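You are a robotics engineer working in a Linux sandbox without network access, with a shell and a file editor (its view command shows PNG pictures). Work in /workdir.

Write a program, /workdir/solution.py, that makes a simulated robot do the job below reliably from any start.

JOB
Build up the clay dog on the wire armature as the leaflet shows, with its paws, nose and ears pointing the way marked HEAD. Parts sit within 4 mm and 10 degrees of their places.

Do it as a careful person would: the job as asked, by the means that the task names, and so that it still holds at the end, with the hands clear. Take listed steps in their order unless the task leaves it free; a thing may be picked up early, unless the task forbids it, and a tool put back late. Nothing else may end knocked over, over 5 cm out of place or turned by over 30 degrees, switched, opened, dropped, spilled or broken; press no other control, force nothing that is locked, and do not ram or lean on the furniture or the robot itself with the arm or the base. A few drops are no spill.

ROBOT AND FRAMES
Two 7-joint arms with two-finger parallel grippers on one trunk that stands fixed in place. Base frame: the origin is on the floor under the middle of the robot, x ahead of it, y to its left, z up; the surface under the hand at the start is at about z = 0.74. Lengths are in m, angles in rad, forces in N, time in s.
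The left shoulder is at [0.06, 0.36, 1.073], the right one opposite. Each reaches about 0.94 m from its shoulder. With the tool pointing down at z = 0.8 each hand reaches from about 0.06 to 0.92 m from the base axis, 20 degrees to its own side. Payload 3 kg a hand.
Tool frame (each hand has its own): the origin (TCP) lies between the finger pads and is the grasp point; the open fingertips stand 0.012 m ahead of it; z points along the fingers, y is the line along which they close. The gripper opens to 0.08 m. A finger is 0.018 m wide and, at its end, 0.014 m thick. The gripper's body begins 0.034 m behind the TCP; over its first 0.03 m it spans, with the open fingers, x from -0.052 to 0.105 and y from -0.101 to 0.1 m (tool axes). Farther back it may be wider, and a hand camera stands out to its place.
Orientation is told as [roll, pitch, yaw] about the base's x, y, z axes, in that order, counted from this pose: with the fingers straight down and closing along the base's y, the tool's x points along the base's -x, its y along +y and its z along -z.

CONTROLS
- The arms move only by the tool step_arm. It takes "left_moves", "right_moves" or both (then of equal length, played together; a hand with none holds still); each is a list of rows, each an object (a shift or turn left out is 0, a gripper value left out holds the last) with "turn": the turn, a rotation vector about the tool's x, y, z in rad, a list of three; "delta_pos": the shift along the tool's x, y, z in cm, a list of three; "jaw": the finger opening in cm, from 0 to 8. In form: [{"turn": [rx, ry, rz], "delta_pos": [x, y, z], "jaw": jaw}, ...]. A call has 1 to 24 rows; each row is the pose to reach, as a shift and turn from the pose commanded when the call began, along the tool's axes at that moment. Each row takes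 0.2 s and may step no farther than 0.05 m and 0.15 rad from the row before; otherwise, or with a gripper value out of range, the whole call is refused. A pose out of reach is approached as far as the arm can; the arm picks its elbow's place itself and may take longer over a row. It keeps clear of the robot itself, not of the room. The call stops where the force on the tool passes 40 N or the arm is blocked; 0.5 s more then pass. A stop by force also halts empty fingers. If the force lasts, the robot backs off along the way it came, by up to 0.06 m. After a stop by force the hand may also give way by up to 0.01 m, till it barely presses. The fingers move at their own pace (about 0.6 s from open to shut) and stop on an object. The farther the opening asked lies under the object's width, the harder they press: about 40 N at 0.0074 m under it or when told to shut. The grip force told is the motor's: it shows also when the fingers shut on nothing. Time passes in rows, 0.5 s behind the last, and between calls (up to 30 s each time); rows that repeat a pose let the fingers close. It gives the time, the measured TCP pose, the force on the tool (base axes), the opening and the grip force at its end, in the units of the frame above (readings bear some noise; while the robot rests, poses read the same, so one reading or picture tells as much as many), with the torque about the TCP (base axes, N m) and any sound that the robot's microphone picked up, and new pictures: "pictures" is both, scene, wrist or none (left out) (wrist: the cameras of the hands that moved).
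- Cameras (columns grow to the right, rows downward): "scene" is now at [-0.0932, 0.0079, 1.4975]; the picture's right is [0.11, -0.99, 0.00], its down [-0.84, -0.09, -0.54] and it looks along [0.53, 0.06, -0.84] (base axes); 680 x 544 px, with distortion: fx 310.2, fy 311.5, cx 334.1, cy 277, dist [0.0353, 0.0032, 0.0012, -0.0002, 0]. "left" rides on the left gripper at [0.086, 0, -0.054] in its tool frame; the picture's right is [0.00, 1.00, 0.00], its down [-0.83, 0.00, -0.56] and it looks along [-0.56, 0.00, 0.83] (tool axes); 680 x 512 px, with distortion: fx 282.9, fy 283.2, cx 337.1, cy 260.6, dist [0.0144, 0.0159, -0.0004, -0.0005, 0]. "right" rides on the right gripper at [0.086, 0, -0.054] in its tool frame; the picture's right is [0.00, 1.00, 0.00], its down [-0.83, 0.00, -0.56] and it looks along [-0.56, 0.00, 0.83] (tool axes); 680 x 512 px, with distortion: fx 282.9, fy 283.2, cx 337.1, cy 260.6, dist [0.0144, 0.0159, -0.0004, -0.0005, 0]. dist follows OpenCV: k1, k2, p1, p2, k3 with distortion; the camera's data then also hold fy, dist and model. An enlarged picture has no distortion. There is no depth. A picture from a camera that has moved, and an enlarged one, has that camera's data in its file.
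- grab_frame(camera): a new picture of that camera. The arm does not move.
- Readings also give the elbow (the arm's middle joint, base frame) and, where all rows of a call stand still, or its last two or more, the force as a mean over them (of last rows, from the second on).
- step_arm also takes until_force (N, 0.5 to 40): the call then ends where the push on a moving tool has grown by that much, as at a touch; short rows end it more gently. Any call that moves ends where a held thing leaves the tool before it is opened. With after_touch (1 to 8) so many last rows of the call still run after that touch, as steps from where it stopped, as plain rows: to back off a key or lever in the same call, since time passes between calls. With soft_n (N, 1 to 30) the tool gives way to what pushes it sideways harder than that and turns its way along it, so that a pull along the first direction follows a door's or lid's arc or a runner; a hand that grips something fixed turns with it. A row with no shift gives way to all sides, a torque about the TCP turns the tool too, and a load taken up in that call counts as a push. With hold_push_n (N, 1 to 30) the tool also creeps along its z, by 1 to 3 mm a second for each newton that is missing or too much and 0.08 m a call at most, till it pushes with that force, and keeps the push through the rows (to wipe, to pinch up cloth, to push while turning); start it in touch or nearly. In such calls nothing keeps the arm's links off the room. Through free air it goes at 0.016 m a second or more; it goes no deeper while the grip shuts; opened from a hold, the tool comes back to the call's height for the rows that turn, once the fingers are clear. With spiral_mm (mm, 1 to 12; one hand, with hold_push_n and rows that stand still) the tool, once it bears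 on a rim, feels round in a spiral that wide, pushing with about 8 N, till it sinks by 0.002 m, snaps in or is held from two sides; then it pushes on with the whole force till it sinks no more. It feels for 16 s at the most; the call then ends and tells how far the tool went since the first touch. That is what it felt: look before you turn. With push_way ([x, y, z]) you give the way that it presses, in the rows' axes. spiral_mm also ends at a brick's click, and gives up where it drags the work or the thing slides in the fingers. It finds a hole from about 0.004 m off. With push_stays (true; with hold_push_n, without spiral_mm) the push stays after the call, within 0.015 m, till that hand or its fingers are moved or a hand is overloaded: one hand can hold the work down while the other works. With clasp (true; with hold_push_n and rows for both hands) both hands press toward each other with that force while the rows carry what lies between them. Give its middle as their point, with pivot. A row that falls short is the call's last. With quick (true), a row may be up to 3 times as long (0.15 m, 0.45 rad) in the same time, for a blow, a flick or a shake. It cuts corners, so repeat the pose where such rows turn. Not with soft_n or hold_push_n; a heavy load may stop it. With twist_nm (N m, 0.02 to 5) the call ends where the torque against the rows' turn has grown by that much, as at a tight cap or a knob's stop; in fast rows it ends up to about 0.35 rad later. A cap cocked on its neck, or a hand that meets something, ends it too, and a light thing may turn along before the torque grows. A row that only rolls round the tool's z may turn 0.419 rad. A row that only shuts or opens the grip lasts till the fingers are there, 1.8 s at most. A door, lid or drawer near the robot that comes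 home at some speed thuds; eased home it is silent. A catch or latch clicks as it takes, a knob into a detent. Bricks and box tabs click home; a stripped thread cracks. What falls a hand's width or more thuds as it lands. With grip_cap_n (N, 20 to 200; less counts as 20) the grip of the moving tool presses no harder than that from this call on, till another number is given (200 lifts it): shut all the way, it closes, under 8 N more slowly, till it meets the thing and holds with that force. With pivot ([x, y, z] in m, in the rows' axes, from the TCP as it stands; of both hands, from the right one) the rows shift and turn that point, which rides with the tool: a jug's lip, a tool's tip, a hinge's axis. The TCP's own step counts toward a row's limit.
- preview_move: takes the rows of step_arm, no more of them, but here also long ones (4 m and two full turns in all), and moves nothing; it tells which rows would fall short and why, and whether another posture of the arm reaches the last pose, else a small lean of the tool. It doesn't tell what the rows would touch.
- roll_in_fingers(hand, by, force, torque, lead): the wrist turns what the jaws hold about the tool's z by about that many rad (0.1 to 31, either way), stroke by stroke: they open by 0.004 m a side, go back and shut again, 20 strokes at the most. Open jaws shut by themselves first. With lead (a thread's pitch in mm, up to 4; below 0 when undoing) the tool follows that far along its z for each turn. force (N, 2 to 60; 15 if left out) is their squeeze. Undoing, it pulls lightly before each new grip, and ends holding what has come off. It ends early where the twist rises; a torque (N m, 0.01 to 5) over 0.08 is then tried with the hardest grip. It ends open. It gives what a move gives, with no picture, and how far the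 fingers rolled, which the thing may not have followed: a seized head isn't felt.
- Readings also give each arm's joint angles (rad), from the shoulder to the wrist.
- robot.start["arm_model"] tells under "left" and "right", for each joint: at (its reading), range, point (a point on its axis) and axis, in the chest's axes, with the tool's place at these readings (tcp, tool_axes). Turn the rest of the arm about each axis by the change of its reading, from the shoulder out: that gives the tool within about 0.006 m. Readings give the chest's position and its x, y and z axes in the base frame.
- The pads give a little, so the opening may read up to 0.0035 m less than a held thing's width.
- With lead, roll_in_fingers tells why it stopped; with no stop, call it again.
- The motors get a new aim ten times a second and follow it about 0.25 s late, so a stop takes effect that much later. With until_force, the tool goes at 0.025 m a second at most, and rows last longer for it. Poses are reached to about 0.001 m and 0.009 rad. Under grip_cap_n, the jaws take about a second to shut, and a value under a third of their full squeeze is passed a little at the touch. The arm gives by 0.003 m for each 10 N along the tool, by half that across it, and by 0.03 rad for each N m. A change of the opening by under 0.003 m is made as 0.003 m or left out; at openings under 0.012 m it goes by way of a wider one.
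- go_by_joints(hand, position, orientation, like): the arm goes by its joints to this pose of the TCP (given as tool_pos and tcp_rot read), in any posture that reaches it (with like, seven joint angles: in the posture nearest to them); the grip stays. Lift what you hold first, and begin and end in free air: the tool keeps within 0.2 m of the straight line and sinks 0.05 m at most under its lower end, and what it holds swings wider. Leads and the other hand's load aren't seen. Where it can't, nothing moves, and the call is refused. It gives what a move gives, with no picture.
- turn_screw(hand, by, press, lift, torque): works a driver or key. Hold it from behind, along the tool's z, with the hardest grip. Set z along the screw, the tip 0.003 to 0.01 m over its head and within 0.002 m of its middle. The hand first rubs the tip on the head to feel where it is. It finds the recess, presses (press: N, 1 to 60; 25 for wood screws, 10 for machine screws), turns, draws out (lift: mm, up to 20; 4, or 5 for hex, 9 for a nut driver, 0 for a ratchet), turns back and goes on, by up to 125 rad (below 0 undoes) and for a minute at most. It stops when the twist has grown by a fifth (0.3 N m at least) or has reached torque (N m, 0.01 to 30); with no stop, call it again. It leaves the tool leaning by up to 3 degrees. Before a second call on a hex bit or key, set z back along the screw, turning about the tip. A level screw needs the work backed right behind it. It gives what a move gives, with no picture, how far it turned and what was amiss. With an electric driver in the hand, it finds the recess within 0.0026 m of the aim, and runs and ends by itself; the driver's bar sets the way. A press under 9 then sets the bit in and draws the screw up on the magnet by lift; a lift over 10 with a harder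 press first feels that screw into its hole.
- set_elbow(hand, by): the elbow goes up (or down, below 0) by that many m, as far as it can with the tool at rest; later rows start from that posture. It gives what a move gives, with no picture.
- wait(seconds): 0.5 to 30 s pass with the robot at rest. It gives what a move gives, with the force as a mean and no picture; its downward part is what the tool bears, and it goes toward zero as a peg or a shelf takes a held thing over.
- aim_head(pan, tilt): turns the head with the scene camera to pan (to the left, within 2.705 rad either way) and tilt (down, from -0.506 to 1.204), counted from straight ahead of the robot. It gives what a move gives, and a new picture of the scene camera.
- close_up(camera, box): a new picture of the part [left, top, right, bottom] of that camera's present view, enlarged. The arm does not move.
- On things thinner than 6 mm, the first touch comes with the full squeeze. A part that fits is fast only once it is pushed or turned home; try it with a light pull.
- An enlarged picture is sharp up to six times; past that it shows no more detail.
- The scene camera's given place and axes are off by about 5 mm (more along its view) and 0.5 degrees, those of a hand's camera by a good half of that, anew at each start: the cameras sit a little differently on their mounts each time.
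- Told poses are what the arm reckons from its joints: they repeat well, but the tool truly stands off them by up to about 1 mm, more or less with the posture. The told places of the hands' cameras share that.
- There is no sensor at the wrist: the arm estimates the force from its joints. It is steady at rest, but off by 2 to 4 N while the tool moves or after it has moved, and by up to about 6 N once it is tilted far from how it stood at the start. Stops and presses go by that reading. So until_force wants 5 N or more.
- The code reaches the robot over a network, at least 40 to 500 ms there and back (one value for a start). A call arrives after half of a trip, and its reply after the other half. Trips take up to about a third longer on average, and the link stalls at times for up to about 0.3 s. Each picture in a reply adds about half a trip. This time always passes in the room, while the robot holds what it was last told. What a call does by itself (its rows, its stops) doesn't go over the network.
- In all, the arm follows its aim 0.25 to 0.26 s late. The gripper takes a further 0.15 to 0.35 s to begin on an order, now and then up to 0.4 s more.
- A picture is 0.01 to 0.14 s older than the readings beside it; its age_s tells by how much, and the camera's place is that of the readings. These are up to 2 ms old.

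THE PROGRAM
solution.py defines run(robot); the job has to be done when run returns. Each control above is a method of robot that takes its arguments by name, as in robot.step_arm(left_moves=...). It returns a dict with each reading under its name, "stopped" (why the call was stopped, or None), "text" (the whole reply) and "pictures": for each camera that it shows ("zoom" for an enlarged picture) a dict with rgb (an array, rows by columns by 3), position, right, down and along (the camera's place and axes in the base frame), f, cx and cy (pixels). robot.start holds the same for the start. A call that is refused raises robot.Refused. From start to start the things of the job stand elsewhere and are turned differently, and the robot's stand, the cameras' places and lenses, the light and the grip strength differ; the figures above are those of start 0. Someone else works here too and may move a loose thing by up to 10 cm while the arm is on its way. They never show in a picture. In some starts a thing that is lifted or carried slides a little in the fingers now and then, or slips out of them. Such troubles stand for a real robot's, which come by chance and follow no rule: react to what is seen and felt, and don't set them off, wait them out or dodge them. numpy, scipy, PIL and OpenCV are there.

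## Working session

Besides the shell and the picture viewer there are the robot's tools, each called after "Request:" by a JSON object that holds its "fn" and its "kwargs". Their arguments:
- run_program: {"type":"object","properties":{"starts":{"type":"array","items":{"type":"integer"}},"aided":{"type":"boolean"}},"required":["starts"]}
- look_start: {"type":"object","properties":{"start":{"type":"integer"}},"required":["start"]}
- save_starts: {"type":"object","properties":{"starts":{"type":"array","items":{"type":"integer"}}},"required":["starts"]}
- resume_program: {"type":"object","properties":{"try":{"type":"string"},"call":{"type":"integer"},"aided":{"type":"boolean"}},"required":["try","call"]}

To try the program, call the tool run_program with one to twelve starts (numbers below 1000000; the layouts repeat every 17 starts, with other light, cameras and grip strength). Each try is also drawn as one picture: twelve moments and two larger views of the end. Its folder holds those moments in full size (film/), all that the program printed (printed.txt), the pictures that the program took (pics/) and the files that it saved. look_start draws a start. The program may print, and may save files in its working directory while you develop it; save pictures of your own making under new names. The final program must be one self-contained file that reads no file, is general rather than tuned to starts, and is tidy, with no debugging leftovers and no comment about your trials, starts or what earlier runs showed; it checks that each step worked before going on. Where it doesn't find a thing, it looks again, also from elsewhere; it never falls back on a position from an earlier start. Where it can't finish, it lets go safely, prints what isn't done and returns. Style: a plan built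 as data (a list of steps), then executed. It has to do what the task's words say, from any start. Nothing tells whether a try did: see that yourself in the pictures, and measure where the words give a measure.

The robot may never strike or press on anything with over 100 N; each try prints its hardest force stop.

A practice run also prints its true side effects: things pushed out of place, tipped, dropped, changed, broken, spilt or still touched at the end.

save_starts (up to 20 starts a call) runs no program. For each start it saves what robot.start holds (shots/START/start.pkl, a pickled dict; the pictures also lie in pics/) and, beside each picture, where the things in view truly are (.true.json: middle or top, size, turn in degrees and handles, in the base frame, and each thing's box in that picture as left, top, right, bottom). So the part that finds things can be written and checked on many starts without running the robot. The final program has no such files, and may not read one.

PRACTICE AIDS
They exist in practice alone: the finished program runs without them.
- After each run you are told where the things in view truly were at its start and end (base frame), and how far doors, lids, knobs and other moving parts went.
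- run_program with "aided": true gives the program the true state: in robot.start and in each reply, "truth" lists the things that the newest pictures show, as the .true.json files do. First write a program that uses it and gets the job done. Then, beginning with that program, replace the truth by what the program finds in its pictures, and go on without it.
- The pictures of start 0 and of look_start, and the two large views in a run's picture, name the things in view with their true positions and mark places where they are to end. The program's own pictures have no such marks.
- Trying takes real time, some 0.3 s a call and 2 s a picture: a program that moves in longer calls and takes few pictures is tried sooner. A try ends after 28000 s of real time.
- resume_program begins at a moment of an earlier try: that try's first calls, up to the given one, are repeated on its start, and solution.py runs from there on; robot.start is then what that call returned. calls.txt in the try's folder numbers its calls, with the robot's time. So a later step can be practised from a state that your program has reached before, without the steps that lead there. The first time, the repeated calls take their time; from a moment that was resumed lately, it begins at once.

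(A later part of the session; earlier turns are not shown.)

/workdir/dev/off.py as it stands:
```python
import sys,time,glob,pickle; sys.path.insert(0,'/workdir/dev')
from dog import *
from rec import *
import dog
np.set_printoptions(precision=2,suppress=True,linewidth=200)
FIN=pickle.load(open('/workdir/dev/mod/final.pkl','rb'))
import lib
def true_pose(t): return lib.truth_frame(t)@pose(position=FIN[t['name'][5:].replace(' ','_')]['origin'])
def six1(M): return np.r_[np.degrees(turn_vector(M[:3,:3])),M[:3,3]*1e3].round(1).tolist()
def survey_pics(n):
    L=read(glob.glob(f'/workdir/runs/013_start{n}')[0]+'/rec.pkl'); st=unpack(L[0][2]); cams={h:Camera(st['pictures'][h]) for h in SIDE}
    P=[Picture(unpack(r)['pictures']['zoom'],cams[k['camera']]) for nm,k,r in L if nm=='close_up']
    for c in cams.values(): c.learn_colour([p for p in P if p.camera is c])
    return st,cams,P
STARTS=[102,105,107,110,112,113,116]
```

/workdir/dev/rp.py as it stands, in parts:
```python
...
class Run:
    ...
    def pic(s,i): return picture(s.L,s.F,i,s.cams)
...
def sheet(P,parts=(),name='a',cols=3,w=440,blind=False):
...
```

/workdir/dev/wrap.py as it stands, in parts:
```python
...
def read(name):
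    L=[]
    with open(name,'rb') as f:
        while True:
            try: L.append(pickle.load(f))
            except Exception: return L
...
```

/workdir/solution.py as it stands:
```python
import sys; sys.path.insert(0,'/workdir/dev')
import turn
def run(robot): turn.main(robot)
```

Request:
{"fn": "run_program", "kwargs": {"starts": [171,172,175,160,178,162,181,185], "aided": true}}

```text
start 171: the program ran to its end; ended at 1284 s after 744 calls; force stops 0; side effects: none; picture: runs/025_start171/film.png
truly, at the start (base frame, m): clay front paw middle [0.303, 0.361, 0.766], turned -6.0 degrees; clay front paw middle [0.368, 0.061, 0.766], turned 87.0 degrees; clay hind paw middle [0.606, -0.345, 0.779], turned 128.0 degrees; clay hind paw middle [0.557, -0.411, 0.767], turned 89.0 degrees; clay upper foreleg middle [0.615, -0.006, 0.764], turned 75.0 degrees; clay upper foreleg middle [0.501, 0.414, 0.75], turned 33.0 degrees; clay thigh middle [0.659, -0.248, 0.765], turned 81.0 degrees; clay thigh middle [0.422, -0.426, 0.765], turned -86.0 degrees; clay breast middle [0.617, 0.119, 0.776], turned -123.0 degrees; clay rump middle [0.564, -0.197, 0.783], turned -118.0 degrees; clay ribcage middle [0.357, -0.066, 0.773], turned -116.0 degrees; clay back strip middle [0.649, -0.099, 0.748], turned -114.0 degrees; clay neck middle [0.665, 0.267, 0.77], turned -171.0 degrees; clay tail middle [0.28, -0.21, 0.77], turned -152.0 degrees; clay head middle [0.413, 0.407, 0.759], turned -1.0 degrees; clay ear middle [0.3, 0.197, 0.755], turned 73.0 degrees
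truly, at the end (base frame, m): clay front paw middle [0.652, -0.005, 0.766], turned -6.0 degrees; clay front paw middle [0.368, 0.061, 0.766], turned 87.0 degrees; clay hind paw middle [0.395, -0.286, 0.779], turned 130.0 degrees; clay hind paw middle [0.557, -0.411, 0.767], turned 89.0 degrees; clay upper foreleg middle [0.499, -0.309, 0.776], turned 75.0 degrees; clay upper foreleg middle [0.571, 0.429, 0.764], turned 4.0 degrees; clay thigh middle [0.459, -0.408, 0.765], turned 82.0 degrees; clay thigh middle [0.367, -0.414, 0.765], turned -98.0 degrees; clay breast middle [0.617, 0.119, 0.776], turned -123.0 degrees; clay rump middle [0.564, -0.197, 0.783], turned -118.0 degrees; clay ribcage middle [0.357, -0.066, 0.773], turned -116.0 degrees; clay back strip middle [0.658, -0.119, 0.748], turned -109.0 degrees; clay neck middle [0.666, 0.267, 0.77], turned -173.0 degrees; clay tail middle [0.511, 0.22, 0.782], turned -152.0 degrees; clay head middle [0.417, 0.445, 0.759], turned -1.0 degrees; clay ear middle [0.464, -0.527, 0.755], turned 75.0 degrees
calls 744

start 172: the program ran to its end; ended at 1444 s after 801 calls; force stops 0; side effects: none; picture: runs/025_start172/film.png
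truly, at the start (base frame, m): clay front paw middle [0.345, 0.13, 0.766], turned -110.0 degrees; clay front paw middle [0.65, 0.327, 0.766], turned -99.0 degrees; clay hind paw middle [0.473, -0.371, 0.767], turned -26.0 degrees; clay hind paw middle [0.283, 0.067, 0.767], turned 137.0 degrees; clay upper foreleg middle [0.316, 0.008, 0.764], turned -29.0 degrees; clay upper foreleg middle [0.293, 0.37, 0.75], turned -102.0 degrees; clay thigh middle [0.32, -0.079, 0.765], turned 2.0 degrees; clay thigh middle [0.654, -0.158, 0.765], turned -137.0 degrees; clay breast middle [0.621, 0.113, 0.776], turned -10.0 degrees; clay rump middle [0.602, 0.035, 0.771], turned 84.0 degrees; clay ribcage middle [0.49, -0.241, 0.785], turned -43.0 degrees; clay back strip middle [0.299, -0.217, 0.748], turned 122.0 degrees; clay neck middle [0.476, 0.343, 0.782], turned 91.0 degrees; clay tail middle [0.36, -0.376, 0.77], turned -45.0 degrees; clay head middle [0.396, 0.529, 0.759], turned -132.0 degrees; clay ear middle [0.478, 0.236, 0.755], turned -53.0 degrees
truly, at the end (base frame, m): clay front paw middle [0.345, 0.13, 0.766], turned -110.0 degrees; clay front paw middle [0.634, 0.248, 0.766], turned -96.0 degrees; clay hind paw middle [0.473, -0.371, 0.767], turned -26.0 degrees; clay hind paw middle [0.36, 0.224, 0.767], turned 137.0 degrees; clay upper foreleg middle [0.646, -0.375, 0.764], turned -28.0 degrees; clay upper foreleg middle [0.56, -0.492, 0.764], turned -130.0 degrees; clay thigh middle [0.351, -0.06, 0.765], turned 2.0 degrees; clay thigh middle [0.401, -0.491, 0.765], turned -91.0 degrees; clay breast middle [0.621, 0.113, 0.776], turned -10.0 degrees; clay rump middle [0.602, 0.035, 0.771], turned 84.0 degrees; clay ribcage middle [0.49, -0.241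, 0.785], turned -43.0 degrees; clay back strip middle [0.299, -0.217, 0.748], turned 122.0 degrees; clay neck middle [0.629, -0.067, 0.77], turned 92.0 degrees; clay tail middle [0.485, 0.311, 0.782], turned -47.0 degrees; clay head middle [0.382, 0.065, 0.759], turned -127.0 degrees; clay ear middle [0.478, 0.236, 0.755], turned -53.0 degrees
calls 801

start 175: the program ran to its end; ended at 1526 s after 680 calls; force stops 0; side effects: none; picture: runs/025_start175/film.png
truly, at the start (base frame, m): clay front paw middle [0.696, 0.171, 0.766], turned 130.0 degrees; clay front paw middle [0.351, 0.305, 0.766], turned 171.0 degrees; clay hind paw middle [0.368, -0.078, 0.767], turned -47.0 degrees; clay hind paw middle [0.36, -0.266, 0.749], turned 97.0 degrees; clay upper foreleg middle [0.635, 0.422, 0.776], turned -158.0 degrees; clay upper foreleg middle [0.565, 0.51, 0.764], turned -51.0 degrees; clay thigh middle [0.76, -0.149, 0.765], turned 80.0 degrees; clay thigh middle [0.392, -0.208, 0.75], turned 94.0 degrees; clay breast middle [0.346, 0.135, 0.776], turned -39.0 degrees; clay rump middle [0.408, 0.039, 0.771], turned 72.0 degrees; clay ribcage middle [0.484, -0.306, 0.773], turned 3.0 degrees; clay back strip middle [0.678, -0.303, 0.76], turned 171.0 degrees; clay neck middle [0.387, 0.398, 0.77], turned -171.0 degrees; clay tail middle [0.364, -0.127, 0.77], turned 20.0 degrees; clay head middle [0.416, 0.515, 0.759], turned 43.0 degrees; clay ear middle [0.614, 0.464, 0.767], turned -129.0 degrees
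truly, at the end (base frame, m): clay front paw middle [0.696, 0.171, 0.766], turned 130.0 degrees; clay front paw middle [0.351, 0.305, 0.766], turned 171.0 degrees; clay hind paw middle [0.395, 0.23, 0.767], turned -47.0 degrees; clay hind paw middle [0.36, -0.266, 0.749], turned 97.0 degrees; clay upper foreleg middle [0.44, 0.119, 0.764], turned -158.0 degrees; clay upper foreleg middle [0.565, 0.51, 0.764], turned -51.0 degrees; clay thigh middle [0.4, -0.449, 0.765], turned -161.0 degrees; clay thigh middle [0.567, -0.444, 0.765], turned -6.0 degrees; clay breast middle [0.346, 0.135, 0.776], turned -39.0 degrees; clay rump middle [0.408, 0.039, 0.771], turned 72.0 degrees; clay ribcage middle [0.484, -0.306, 0.773], turned 3.0 degrees; clay back strip middle [0.678, -0.303, 0.76], turned 171.0 degrees; clay neck middle [0.387, 0.398, 0.77], turned -171.0 degrees; clay tail middle [0.364, -0.127, 0.77], turned 20.0 degrees; clay head middle [0.706, -0.025, 0.759], turned -137.0 degrees; clay ear middle [0.614, 0.464, 0.767], turned -129.0 degrees
calls 680

start 160: the program ran to its end; ended at 1480 s after 804 calls; force stops 0; side effects: none; picture: runs/025_start160/film.png
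truly, at the start (base frame, m): clay front paw middle [0.547, 0.128, 0.766], turned -177.0 degrees; clay front paw middle [0.283, 0.243, 0.766], turned 68.0 degrees; clay hind paw middle [0.364, 0.058, 0.767], turned 46.0 degrees; clay hind paw middle [0.605, -0.225, 0.748], turned 95.0 degrees; clay upper foreleg middle [0.311, 0.514, 0.75], turned 180.0 degrees; clay upper foreleg middle [0.505, 0.492, 0.764], turned -140.0 degrees; clay thigh middle [0.512, -0.29, 0.765], turned -46.0 degrees; clay thigh middle [0.475, -0.195, 0.777], turned 70.0 degrees; clay breast middle [0.384, 0.534, 0.776], turned -7.0 degrees; clay rump middle [0.304, -0.325, 0.771], turned -37.0 degrees; clay ribcage middle [0.279, -0.016, 0.773], turned 20.0 degrees; clay back strip middle [0.514, -0.093, 0.76], turned 162.0 degrees; clay neck middle [0.362, 0.433, 0.782], turned 143.0 degrees; clay tail middle [0.439, -0.29, 0.77], turned -24.0 degrees; clay head middle [0.59, 0.212, 0.759], turned 47.0 degrees; clay ear middle [0.29, 0.144, 0.755], turned 39.0 degrees
truly, at the end (base frame, m): clay front paw middle [0.608, -0.229, 0.766], turned -180.0 degrees; clay front paw middle [0.283, 0.243, 0.766], turned 68.0 degrees; clay hind paw middle [0.431, -0.423, 0.767], turned -134.0 degrees; clay hind paw middle [0.582, -0.426, 0.767], turned 177.0 degrees; clay upper foreleg middle [0.524, 0.448, 0.762], turned -162.0 degrees; clay thigh middle [0.507, -0.336, 0.765], turned -46.0 degrees; clay thigh middle [0.59, 0.21, 0.765], turned 69.0 degrees; clay breast middle [0.384, 0.534, 0.776], turned -7.0 degrees; clay rump middle [0.304, -0.325, 0.771], turned -37.0 degrees; clay ribcage middle [0.279, -0.016, 0.773], turned 20.0 degrees; clay back strip middle [0.46, 0.329, 0.76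], turned -18.0 degrees; clay neck middle [0.506, -0.19, 0.782], turned 141.0 degrees; clay tail middle [0.615, -0.125, 0.77], turned -24.0 degrees; clay head middle [0.6, 0.023, 0.759], turned 46.0 degrees; clay ear middle [0.29, 0.144, 0.755], turned 39.0 degrees; clay ear middle [0.575, 0.12, 0.755], turned -125.0 degrees
calls 804

start 178: the program ran to its end; ended at 1509 s after 811 calls; force stops 0; side effects: none; picture: runs/025_start178/film.png
truly, at the start (base frame, m): clay front paw middle [0.34, 0.003, 0.766], turned 171.0 degrees; clay front paw middle [0.306, 0.392, 0.766], turned 12.0 degrees; clay hind paw middle [0.483, -0.386, 0.767], turned 167.0 degrees; clay hind paw middle [0.405, -0.235, 0.779], turned -109.0 degrees; clay upper foreleg middle [0.637, 0.248, 0.764], turned -14.0 degrees; clay upper foreleg middle [0.639, 0.331, 0.764], turned -131.0 degrees; clay thigh middle [0.55, -0.349, 0.765], turned 163.0 degrees; clay thigh middle [0.592, -0.167, 0.777], turned 100.0 degrees; clay breast middle [0.36, 0.119, 0.776], turned 15.0 degrees; clay rump middle [0.677, -0.175, 0.771], turned -12.0 degrees; clay ribcage middle [0.374, -0.073, 0.773], turned -159.0 degrees; clay back strip middle [0.629, -0.081, 0.754], turned 49.0 degrees; clay neck middle [0.45, 0.226, 0.782], turned -149.0 degrees; clay tail middle [0.627, -0.241, 0.77], turned -91.0 degrees; clay head middle [0.482, 0.473, 0.754], turned -24.0 degrees; clay ear middle [0.383, 0.469, 0.755], turned -72.0 degrees
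truly, at the end (base frame, m): clay front paw middle [0.34, 0.003, 0.766], turned 171.0 degrees; clay front paw middle [0.652, 0.039, 0.766], turned 14.0 degrees; clay hind paw middle [0.444, -0.445, 0.748], turned 172.0 degrees; clay hind paw middle [0.405, -0.235, 0.779], turned -109.0 degrees; clay upper foreleg middle [0.656, 0.184, 0.764], turned -14.0 degrees; clay upper foreleg middle [0.645, -0.062, 0.764], turned -131.0 degrees; clay thigh middle [0.544, -0.384, 0.765], turned 164.0 degrees; clay thigh middle [0.392, -0.389, 0.765], turned 11.0 degrees; clay breast middle [0.36, 0.119, 0.776], turned 15.0 degrees; clay rump middle [0.678, -0.175, 0.771], turned -12.0 degrees; clay ribcage middle [0.374, -0.073, 0.773], turned -159.0 degrees; clay back strip middle [0.545, -0.489, 0.748], turned 94.0 degrees; clay neck middle [0.413, 0.373, 0.767], turned -164.0 degrees; clay tail middle [0.564, -0.244, 0.782], turned -96.0 degrees; clay head middle [0.6, 0.498, 0.759], turned -36.0 degrees; clay ear middle [0.389, 0.47, 0.755], turned -66.0 degrees
calls 811

start 162: the program ran to its end; ended at 1611 s after 740 calls; force stops 0; side effects: none; picture: runs/025_start162/film.png
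truly, at the start (base frame, m): clay front paw middle [0.713, 0.268, 0.766], turned -77.0 degrees; clay front paw middle [0.33, 0.005, 0.766], turned -137.0 degrees; clay hind paw middle [0.341, -0.244, 0.767], turned -59.0 degrees; clay hind paw middle [0.456, -0.262, 0.779], turned 167.0 degrees; clay upper foreleg middle [0.364, 0.236, 0.75], turned -92.0 degrees; clay upper foreleg middle [0.487, 0.413, 0.776], turned 163.0 degrees; clay thigh middle [0.441, -0.046, 0.765], turned 67.0 degrees; clay thigh middle [0.412, -0.369, 0.751], turned 15.0 degrees; clay breast middle [0.397, 0.092, 0.776], turned -115.0 degrees; clay rump middle [0.59, -0.322, 0.783], turned -47.0 degrees; clay ribcage middle [0.721, -0.216, 0.773], turned 35.0 degrees; clay back strip middle [0.689, 0.03, 0.748], turned -37.0 degrees; clay neck middle [0.423, 0.181, 0.77], turned 124.0 degrees; clay tail middle [0.604, -0.104, 0.77], turned -17.0 degrees; clay head middle [0.591, 0.446, 0.767], turned 137.0 degrees; clay ear middle [0.687, 0.347, 0.755], turned -174.0 degrees
truly, at the end (base frame, m): clay front paw middle [0.713, 0.268, 0.766], turned -77.0 degrees; clay front paw middle [0.437, 0.007, 0.766], turned -136.0 degrees; clay hind paw middle [0.399, 0.531, 0.767], turned -58.0 degrees; clay hind paw middle [0.456, -0.262, 0.779], turned 167.0 degrees; clay upper foreleg middle [0.476, -0.495, 0.764], turned -74.0 degrees; clay upper foreleg middle [0.444, 0.398, 0.762], turned -171.0 degrees; clay thigh middle [0.4, -0.069, 0.765], turned 67.0 degrees; clay thigh middle [0.625, -0.48, 0.765], turned 33.0 degrees; clay breast middle [0.397, 0.092, 0.776], turned -115.0 degrees; clay rump middle [0.59, -0.322, 0.783], turned -47.0 degrees; clay ribcage middle [0.721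, -0.216, 0.773], turned 35.0 degrees; clay back strip middle [0.689, 0.03, 0.748], turned -37.0 degrees; clay neck middle [0.423, 0.181, 0.77], turned 124.0 degrees; clay tail middle [0.604, -0.104, 0.77], turned -17.0 degrees; clay head middle [0.565, 0.27, 0.771], turned 137.0 degrees; clay ear middle [0.687, 0.347, 0.755], turned -174.0 degrees
calls 740

start 181: the program ran to its end; ended at 1353 s after 742 calls; force stops 0; side effects: none; picture: runs/025_start181/film.png
truly, at the start (base frame, m): clay front paw middle [0.496, -0.09, 0.766], turned 166.0 degrees; clay front paw middle [0.481, 0.052, 0.766], turned 37.0 degrees; clay hind paw middle [0.446, -0.105, 0.767], turned -78.0 degrees; clay hind paw middle [0.493, -0.262, 0.779], turned 68.0 degrees; clay upper foreleg middle [0.744, 0.257, 0.776], turned 140.0 degrees; clay upper foreleg middle [0.493, 0.198, 0.764], turned -25.0 degrees; clay thigh middle [0.638, -0.357, 0.751], turned -1.0 degrees; clay thigh middle [0.538, 0.021, 0.765], turned 2.0 degrees; clay breast middle [0.765, 0.164, 0.776], turned -27.0 degrees; clay rump middle [0.52, -0.392, 0.771], turned -159.0 degrees; clay ribcage middle [0.753, -0.082, 0.773], turned -102.0 degrees; clay back strip middle [0.656, -0.319, 0.76], turned -81.0 degrees; clay neck middle [0.675, 0.47, 0.776], turned 109.0 degrees; clay tail middle [0.478, -0.013, 0.77], turned -58.0 degrees; clay head middle [0.626, 0.264, 0.771], turned -179.0 degrees; clay ear middle [0.608, 0.443, 0.767], turned 144.0 degrees
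truly, at the end (base frame, m): clay front paw middle [0.543, 0.019, 0.766], turned 167.0 degrees; clay front paw middle [0.481, 0.052, 0.766], turned 37.0 degrees; clay hind paw middle [0.446, -0.105, 0.767], turned -78.0 degrees; clay hind paw middle [0.525, 0.118, 0.767], turned 69.0 degrees; clay upper foreleg middle [0.555, 0.421, 0.776], turned 141.0 degrees; clay upper foreleg middle [0.541, -0.045, 0.764], turned -27.0 degrees; clay thigh middle [0.605, -0.391, 0.765], turned 17.0 degrees; clay thigh middle [0.502, 0.195, 0.765], turned 1.0 degrees; clay breast middle [0.765, 0.164, 0.776], turned -27.0 degrees; clay rump middle [0.52, -0.392, 0.771], turned -159.0 degrees; clay ribcage middle [0.753, -0.082, 0.773], turned -102.0 degrees; clay back strip middle [0.67, -0.27, 0.76], turned -72.0 degrees; clay neck middle [0.642, 0.522, 0.754], turned -62.0 degrees; clay tail middle [0.655, 0.285, 0.782], turned -59.0 degrees; clay head middle [0.508, 0.535, 0.759], turned -179.0 degrees; clay ear middle [0.501, -0.086, 0.755], turned 142.0 degrees
calls 742

start 185: the program ran to its end; ended at 1208 s after 730 calls; force stops 0; side effects: none; picture: runs/025_start185/film.png
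truly, at the start (base frame, m): clay front paw middle [0.46, -0.095, 0.766], turned -162.0 degrees; clay front paw middle [0.723, 0.219, 0.766], turned 147.0 degrees; clay hind paw middle [0.463, 0.107, 0.767], turned 121.0 degrees; clay hind paw middle [0.642, -0.231, 0.779], turned 165.0 degrees; clay upper foreleg middle [0.386, 0.429, 0.75], turned 75.0 degrees; clay upper foreleg middle [0.717, 0.053, 0.764], turned -119.0 degrees; clay thigh middle [0.526, -0.315, 0.777], turned -74.0 degrees; clay thigh middle [0.387, -0.15, 0.765], turned -170.0 degrees; clay breast middle [0.687, -0.068, 0.776], turned -15.0 degrees; clay rump middle [0.551, -0.43, 0.771], turned 118.0 degrees; clay ribcage middle [0.358, -0.054, 0.773], turned -149.0 degrees; clay back strip middle [0.441, -0.437, 0.748], turned 148.0 degrees; clay neck middle [0.388, 0.047, 0.77], turned -15.0 degrees; clay tail middle [0.36, -0.373, 0.77], turned -127.0 degrees; clay head middle [0.58, 0.392, 0.771], turned 140.0 degrees; clay ear middle [0.46, 0.356, 0.767], turned -55.0 degrees
truly, at the end (base frame, m): clay front paw middle [0.46, -0.095, 0.766], turned -162.0 degrees; clay front paw middle [0.478, 0.174, 0.766], turned 146.0 degrees; clay hind paw middle [0.463, 0.107, 0.767], turned 121.0 degrees; clay hind paw middle [0.401, 0.184, 0.767], turned 167.0 degrees; clay upper foreleg middle [0.421, 0.499, 0.764], turned 92.0 degrees; clay upper foreleg middle [0.57, 0.255, 0.776], turned -120.0 degrees; clay thigh middle [0.546, 0.314, 0.777], turned -75.0 degrees; clay thigh middle [0.439, -0.011, 0.765], turned -170.0 degrees; clay breast middle [0.687, -0.068, 0.776], turned -15.0 degrees; clay rump middle [0.551, -0.43, 0.771], turned 118.0 degrees; clay ribcage middle [0.358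, -0.054, 0.773], turned -149.0 degrees; clay back strip middle [0.405, -0.505, 0.748], turned 147.0 degrees; clay neck middle [0.395, 0.06, 0.77], turned -14.0 degrees; clay tail middle [0.701, 0.055, 0.77], turned -127.0 degrees; clay head middle [0.571, 0.496, 0.759], turned 140.0 degrees; clay ear middle [0.69, 0.161, 0.755], turned -60.0 degrees
calls 730
```

```bash
cd /workdir; cp dev/clean_023.py solution.py; cat > dev/m6.py <<'EOF'
import re,glob,sys
for f in sorted(glob.glob('/workdir/runs/%s_start*/log.txt'%sys.argv[1])):
    print('==',f.split('/')[-2]); L=[l.split(' ',3) for l in open(f).read().splitlines()]; low=False; out=''
    for l in L:
        if len(l)<4: print(l); continue
        n,t=l[0],l[3]
        if t.startswith('KIND'): low='Nearby' in t
        if t.startswith('move') and low:
            m=re.match(r'move (.*) stage (\S+) (\w) w(\d+) \|.*?up\s*(\d+) tilt\s*(\S+) .*\|.*?up\s*(\d+) tilt\s*(\S+)',t); out='%s %s c%s w%s %s->%s t%s/%s'%(n,m[1],m[2],m[4],m[5],m[7],m[6],m[8])
            if int(m[5])<20: out='  (lay) '+out
        elif low and t.startswith('grasp'): a=t.split(); out+=' d%+.1f'%(float(a[2])-float(a[1]))
        elif low and t.startswith('glance'): out+=' '+t[t.index('['):].replace(',','')
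        elif t.startswith(('TROUBLE','  STOP','T ','LOST','no move','Trace')): out+=' !!'+t[:70]
        elif t.startswith('SEEN') and out:
            if not out.startswith('  (lay)') or '!!' in out: print(out,'=>',re.search(r'up \d+',t)[0])
            out=''; low=False
    if out: print(out)
EOF
python3 dev/m6.py 025
```

```text
== 025_start160
 !!no move upper foreleg => up 91
 !!TROUBLE the fingers missed the hind paw => up 91
234 hind paw c10.5 w26 91->91 t+1/+1 d-1.5 [0.0 0.0 0.0 0.0 0.0 -0.0] 0.0 => up 91
315 hind paw c12.5 w25 90->2 t+45/-43 d-1.3 [0.0 0.0 0.0 0.0 0.0 0.0] 0.0 => up 0
['']
 !!Traceback (most recent call last): => up 0
['']
 !!Traceback (most recent call last): => up 0
['']
  (lay) 457 upper foreleg c10.8 w31 0->84 t-45/+39 d-2.1 [0.0 0.0 0.0 0.0 0.0 0.0] 0.0 !!Traceback (most recent call last): => up 0
['']
 !!Traceback (most recent call last): => up 0
['']
 !!Traceback (most recent call last): => up 1
['']
 !!Traceback (most recent call last): => up 1
['']
 !!  STOP step_arm stopped in row 3 (left hand): the force on the tool ch !!Traceback (most recent call last): => up 2
['']
 !!Traceback (most recent call last): => up 0
['']
 !!Traceback (most recent call last): => up 0
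['']
 !!Traceback (most recent call last):
== 025_start162
192 thigh c13.5 w38 86->0 t-28/+60 d-4.9 [0.0 0.0 0.0 0.0 0.0 0.0] 0.0 !!  STOP step_arm stopped in row 3 (right hand): the force on the tool c => up 86
228 thigh c12.3 w38 86->0 t-28/+60 d-4.9 [0.0 0.0 0.0 0.0 0.0 0.0] 0.0 !!  STOP step_arm stopped in row 3 (right hand): the force on the tool c => up 86
310 thigh c13.2 w38 85->0 t-28/+60 d-5.2 !!TROUBLE the fingers missed the thigh => up 79
386 thigh c8.6 w39 80->0 t+45/-30 d+0.2 [0.0 0.0 0.0 0.0 0.0 0.0] 0.0 => up 0
482 upper foreleg c16.0 w31 83->3 t-23/+57 d-1.6 [0.0 0.0 0.0 0.0 0.0 0.0] 0.0 => up 0
['']
 !!Traceback (most recent call last): => up 16
['']
 !!Traceback (most recent call last): => up 0
['']
  (lay) 627 upper foreleg c11.2 w30 0->86 t-45/+41 d-1.2 [0.0 0.0 0.0 0.0 0.0 0.0] 0.0 !!Traceback (most recent call last): => up 0
['']
 !!Traceback (most recent call last): => up 0
['']
 !!  STOP step_arm stopped in row 3 (left hand): the force on the tool ch !!Traceback (most recent call last):
== 025_start171
193 upper foreleg c8.4 w30 86->86 t+4/+4 d-1.7 [0.0 0.0 0.0 0.0 0.0 0.0] 0.0 => up 86
226 upper foreleg c13.1 w30 86->3 t-26/+57 d-1.5 [0.0 0.0 0.0 0.0 0.0 0.0] 0.0 !!  STOP step_arm stopped in row 3 (left hand): the force on the tool ch => up 0
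['']
 !!  STOP step_arm stopped in row 3 (right hand): the force on the tool c !!Traceback (most recent call last): => up 1
['']
 !!Traceback (most recent call last): => up 0
['']
 !!  STOP step_arm stopped in row 3 (right hand): the force on the tool c !!Traceback (most recent call last): => up 0
['']
 !!Traceback (most recent call last): => up 0
['']
 !!Traceback (most recent call last): => up 0
['']
 !!Traceback (most recent call last): => up 0
 !!  STOP step_arm stopped in row 15 (left hand): the force on the tool c !!TROUBLE the left hand did not get there: out of reach => up 0
 !!  STOP step_arm stopped in row 3 (left hand): the held thing left the  !!TROUBLE the back strip slipped => up 2
['']
 !!  STOP step_arm stopped in row 3 (left hand): the force on the tool ch !!Traceback (most recent call last): => up 0
['']
 !!  STOP step_arm stopped in row 3 (right hand): the force on the tool c !!Traceback (most recent call last):
== 025_start172
192 upper foreleg c15.6 w30 86->86 t+33/+33 d-2.1 !!  STOP step_arm stopped in row 3 (left hand): the held thing left the  !!TROUBLE the upper foreleg slipped => up 86
220 upper foreleg c15.5 w30 86->86 t+33/+33 d-0.6 !!  STOP step_arm stopped in row 3 (left hand): the held thing left the  !!TROUBLE the upper foreleg slipped => up 85
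249 upper foreleg c15.4 w30 85->85 t+33/+33 d-1.1 [0.0 0.0 0.0 0.0 0.0 0.0] 0.0 !!  STOP step_arm stopped in row 3 (left hand): the force on the tool ch => up 85
 !!  STOP step_arm stopped in row 3 (right hand): the force on the tool c => up 85
329 upper foreleg c14.5 w29 85->3 t+40/-42 d-1.6 [0.0 0.0 0.0 0.0 0.0 0.0] 0.0 => up 0
['']
 !!  STOP step_arm stopped in row 3 (left hand): the force on the tool ch !!Traceback (most recent call last): => up 1
['']
 !!  STOP step_arm stopped in row 3 (left hand): the force on the tool ch !!Traceback (most recent call last): => up 0
['']
 !!Traceback (most recent call last): => up 0
['']
 !!Traceback (most recent call last): => up 0
['']
 !!Traceback (most recent call last): => up 1
['']
 !!  STOP step_arm stopped in row 3 (left hand): the force on the tool ch !!Traceback (most recent call last): => up 0
['']
 !!Traceback (most recent call last): => up 9
['']
 !!Traceback (most recent call last): => up 0
['']
 !!Traceback (most recent call last):
== 025_start175
235 thigh c7.5 w39 82->0 t+34/-45 d+0.0 [0.0 0.0 0.0 0.0 0.0 0.0] 0.0 !!  STOP step_arm stopped in row 3 (right hand): the force on the tool c => up 1
285 thigh c14.1 w27 180->180 t-30/-30 !!  STOP step_arm stopped in row 1 (right hand): the held thing left the d-10.2 !!TROUBLE the fingers missed the thigh => up 180
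 !!  STOP step_arm stopped in row 3 (right hand): the force on the tool c => up 180
358 thigh c6.9 w16 180->90 t+60/-30 d+0.9 [0.0 0.0 0.0 0.0 0.0 0.0] 0.0 => up 86
 !!  STOP step_arm stopped in row 3 (right hand): the force on the tool c => up 79
 !!  STOP step_arm stopped in row 3 (right hand): the force on the tool c => up 79
489 thigh c8.9 w39 79->0 t-14/+60 d+0.0 [0.0 0.0 0.0 0.0 0.0 0.0] 0.0 !!  STOP step_arm stopped in row 3 (right hand): the force on the tool c => up 0
 !!no move hind paw => up 0
['']
 !!Traceback (most recent call last): => up 0
['']
 !!Traceback (most recent call last): => up 0
['']
 !!Traceback (most recent call last):
== 025_start178
193 head c11.0 w41 95->34 t+56/+4 d+0.6 [0.0 0.0 0.0 -0.0 0.0 0.0] 0.0 => up 1
['']
  (lay) 243 hind paw c10.0 w25 0->90 t-45/+44 d-0.5 [0.0 0.0 0.0 0.0 0.0 0.0] 0.0 !!Traceback (most recent call last): => up 0
['']
 !!Traceback (most recent call last): => up 1
  (lay) 323 thigh c11.0 w38 1->85 t+60/-26 d-11.4 !!TROUBLE the fingers missed the thigh => up 87
350 thigh c12.4 w52 87->87 t-10/-10 d-0.3 [0.0 0.0 0.0 0.0 0.0 0.0] 0.0 => up 86
432 thigh c22.6 w38 86->0 t+41/-45 d-5.3 !!TROUBLE the fingers missed the thigh => up 82
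460 thigh c14.6 w40 82->0 t+37/-45 d-1.1 [0.0 0.0 0.0 0.0 0.0 0.0] 0.0 !!  STOP step_arm stopped in row 3 (right hand): the force on the tool c => up 0
['']
 !!Traceback (most recent call last): => up 0
['']
 !!  STOP step_arm stopped in row 3 (left hand): the force on the tool ch !!Traceback (most recent call last): => up 0
['']
  (lay) 606 neck c9.7 w34 0->96 t-45/+52 d-1.5 [0.0 0.0 0.0 0.0 0.0 0.0] 0.0 !!Traceback (most recent call last): => up 7
['']
 !!Traceback (most recent call last): => up 0
['']
 !!  STOP step_arm stopped in row 3 (right hand): the force on the tool c !!Traceback (most recent call last): => up 0
['']
 !!Traceback (most recent call last): => up 0
['']
 !!Traceback (most recent call last):
== 025_start181
188 thigh c23.0 w51 86->86 t+26/+26 d-0.8 [0.0 0.0 0.0 0.0 0.0 0.0] 0.0 => up 86
222 thigh c14.2 w38 86->0 t-28/+60 d-5.8 !!TROUBLE the fingers missed the thigh => up 79
249 thigh c8.8 w38 79->0 t+49/-30 d+1.0 [0.0 0.0 0.0 0.0 0.0 0.0] 0.0 !!  STOP step_arm stopped in row 3 (right hand): the force on the tool c => up 0
['']
 !!Traceback (most recent call last): => up 0
['']
 !!Traceback (most recent call last): => up 0
['']
 !!Traceback (most recent call last): => up 0
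['']
 !!Traceback (most recent call last): => up 0
['']
 !!Traceback (most recent call last): => up 1
['']
 !!Traceback (most recent call last): => up 19
['']
  (lay) 583 neck c3.5 w33 19->105 t+57/-30 d-0.5 [0.0 0.0 0.0 0.0 0.0 0.0] 0.0 !!Traceback (most recent call last): => up 0
['']
 !!Traceback (most recent call last): => up 0
['']
 !!Traceback (most recent call last): => up 0
['']
 !!  STOP step_arm stopped in row 3 (left hand): the force on the tool ch !!Traceback (most recent call last):
== 025_start185
192 upper foreleg c9.8 w31 85->85 t+5/+5 d-2.0 [0.0 0.0 0.0 0.0 0.0 0.0] 0.0 => up 85
225 upper foreleg c14.6 w32 85->3 t-27/+56 d-1.6 [0.0 0.0 0.0 0.0 0.0 0.0] 0.0 => up 0
['']
 !!Traceback (most recent call last): => up 0
['']
 !!Traceback (most recent call last): => up 0
['']
 !!Traceback (most recent call last): => up 0
['']
 !!Traceback (most recent call last): => up 0
['']
 !!Traceback (most recent call last): => up 0
['']
 !!Traceback (most recent call last): => up 0
['']
 !!Traceback (most recent call last): => up 2
['']
 !!  STOP step_arm stopped in row 2 (right hand): the force on the tool c !!Traceback (most recent call last): => up 0
['']
 !!Traceback (most recent call last): => up 0
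['']
 !!Traceback (most recent call last):
```

```bash
cd /workdir; grep -A12 Traceback runs/025_start185/log.txt | head -30; grep -h "glance" runs/025_start18*/log.txt | head -12; cd dev; cat i1.py | head -40; cat > m7.py <<'EOF'
from rp import *
R=Run('/workdir/runs/025_start185'); B=None
n=[int(l.split()[0]) for l in open(R.dir+'/log.txt') if ' glance ' in l]
z=wrap.read(R.dir+'/states.pkl')[0][2]; R.cams=z['cams']
sheet([R.pic(i) for i in n[:12]],cols=4,w=400)
EOF
python3 m7.py
```

```text
306 466s c37 Traceback (most recent call last):
  File "/workdir/dev/turn.py", line 43, in main
    try: B.perform(None,move); spot=apply(move.goal.frame,shape.centre); det+=[move.goal]*laid
                                                                              ~~~~~~~~~~~^~~~~
TypeError: can't multiply sequence by non-int of type 'numpy.bool'

322 486s c38 SEEN head up 0 [574.0, 397.0, 766.0]
322 486s c41 KIND Place
322 486s c41 move head stage 1.1 l w36 | (0.566 0.403) up  0 tilt+15 roll -0 az -40 c0.0 drop0 | (0.558 0.506) up  0 tilt+15 roll +0 az -40 c0.0 drop0
329 505s c41 grasp 36.1 35.3 [-0.1, -0.1, -0.0, 0.6, -0.3, 0.8]
333 510s c41 glance head [0.0, 0.0, 0.0, -0.0, 0.0, 0.0] 0.0
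343 527s c42 measure head [0.2, 0.4, -0.5, 1.7, 0.1, 0.7] 0.9
347 538s c42  hover [0.3, 0.0, -0.2, -0.2, 0.2, 0.7]
--
352 545s c42 Traceback (most recent call last):
  File "/workdir/dev/turn.py", line 43, in main
    try: B.perform(None,move); spot=apply(move.goal.frame,shape.centre); det+=[move.goal]*laid
                                                                              ~~~~~~~~~~~^~~~~
TypeError: can't multiply sequence by non-int of type 'numpy.bool'

368 565s c43 SEEN upper foreleg up 0 [717.0, 54.0, 768.0]
368 565s c46 KIND Place
368 565s c46 move upper foreleg stage 1.3 l w23 | (0.718 0.055) up  0 tilt +0 roll -0 az-128 c0.0 drop0 | (0.570 0.256) up  0 tilt +0 roll +0 az-128 c0.0 drop0
377 585s c46 grasp 22.7 22.1 [-0.1, -0.0, 0.0, -0.0, 0.6, -0.3]
381 591s c46 glance upper foreleg [0.0, 0.0, 0.0, 0.0, 0.0, 0.0] 0.0
391 608s c46 measure upper foreleg [-0.8, 0.3, 4.6, -1.7, -0.4, 0.2] 0.96
395 620s c46  hover [0.4, 0.0, -0.2, 0.1, 0.4, -0.0]
--
400 627s c46 Traceback (most recent call last):
  File "/workdir/dev/turn.py", line 43, in main
199 324s c29 glance thigh [0.0, 0.0, 0.0, 0.0, 0.0, 0.0] 0.0
260 432s c34 glance thigh [0.0, 0.0, 0.0, 0.0, 0.0, 0.0] 0.0
312 531s c42 glance hind paw [0.0, 0.0, 0.0, 0.0, 0.0, 0.0] 0.0
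360 623s c46 glance head [0.0, 0.0, 0.0, -0.0, 0.0, 0.0] 0.0
406 714s c52 glance upper foreleg [0.0, 0.0, 0.0, 0.0, 0.0, 0.0] 0.0
453 802s c56 glance thigh [0.0, 0.0, 0.0, 0.0, 0.0, 0.0] 0.0
500 892s c61 glance front paw [0.0, 0.0, 0.0, 0.0, 0.0, 0.0] 0.0
548 984s c66 glance ear [0.0, 0.0, 0.0, 0.0, 0.0, 0.0] 0.0
595 1073s c68 glance neck [0.0, 0.0, 0.0, 0.0, 0.0, 0.0] 0.0
629 1132s c70 glance back strip [0.0, 0.0, 0.0, 0.0, 0.0, 0.0] 0.0
675 1222s c75 glance tail [0.0, 0.0, 0.0, 0.0, 0.0, 0.0] 0.0
722 1313s c80 glance upper foreleg [0.0, 0.0, 0.0, 0.0, 0.0, 0.0] 0.0
from off import *
import wrap,re
from PIL import Image
def run_pics(run):
    L=wrap.read(run+'/rec.pkl'); files=sorted(glob.glob(run+'/pics/*_zoom.png'),key=lambda f:int(f.split('/')[-1].split('_')[0]))
    idx=[i for i,(nm,k,r) in enumerate(L) if nm=='close_up']; assert len(idx)==len(files),(len(idx),len(files))
    return L,dict(zip(idx,files))
def picture(L,F,i,cams):
    nm,k,r=L[i]; s=dict(r['pictures']['zoom']); s['rgb']=np.array(Image.open(F[i]).convert('RGB')); return Picture(s,cams[k['camera']])
def inspections(run):
    L,F=run_pics(run); out=[]
    for line in open(run+'/log.txt'):
        m=re.match(r'(\d+) \S+ \S+ inspect (.*?) (\[.*\]) (\S+)',line)
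        if m:
            n=int(m[1]); (c,name,z),g=wrap.state(run,n-1); B=wrap.thaw(z,g); idx=[i for i in F if i<=n][-5:]
            P=[picture(L,F,i,z['cams']) for i in idx]
            mid=np.linalg.lstsq(np.vstack([np.eye(3)-np.outer(w,w) for w in ways(P)]),np.concatenate([(np.eye(3)-np.outer(w,w))@p.eye for w,p in zip(ways(P),P)]),rcond=None)[0]
            T=[t for i in idx for t in (L[i][2].get('truth') or []) if t['name']=='clay '+m[2]]
            yield n,m[2],eval(m[3]),B,P,T,mid
def ways(P): return [unit(p.frame[:3,:3]@np.r_[(p.size/2-p.centre)/p.focal,1]) for p in P]
if __name__=='__main__':
  for n,name,res,B,P,T,mid in inspections(sys.argv[1]):
    S=B.scene; shape=S.shapes[name]; step=[s for s in PLAN if s.part==name][0]
    seat=min(B.seats(step),key=lambda s:np.linalg.norm(apply(s,shape.centre)-mid))
    t=min(T,key=lambda t:np.linalg.norm(np.array(t['centre'])-mid)) if T else None
    for p in P: S.mark_blind(p,apply(seat,shape.centre))
    s=''
    for oc in (True,False):
        q=best_fit(shape,P,seat@pose(turn_z(np.radians([0,-15,15,-35,35]))),reaches=(0.003,0.002,0.0015,0.001,0.001),spread=(0.02,0.02,0.2,0.0015,0.0015,0.0015),on_clay=oc)
        s+=' %s %.2f'%(six1(inverse(seat)@q.frame),q.match)
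    print(n,name,'true',t and (t['yaw']+90,t['tilt']),s,flush=True)
```

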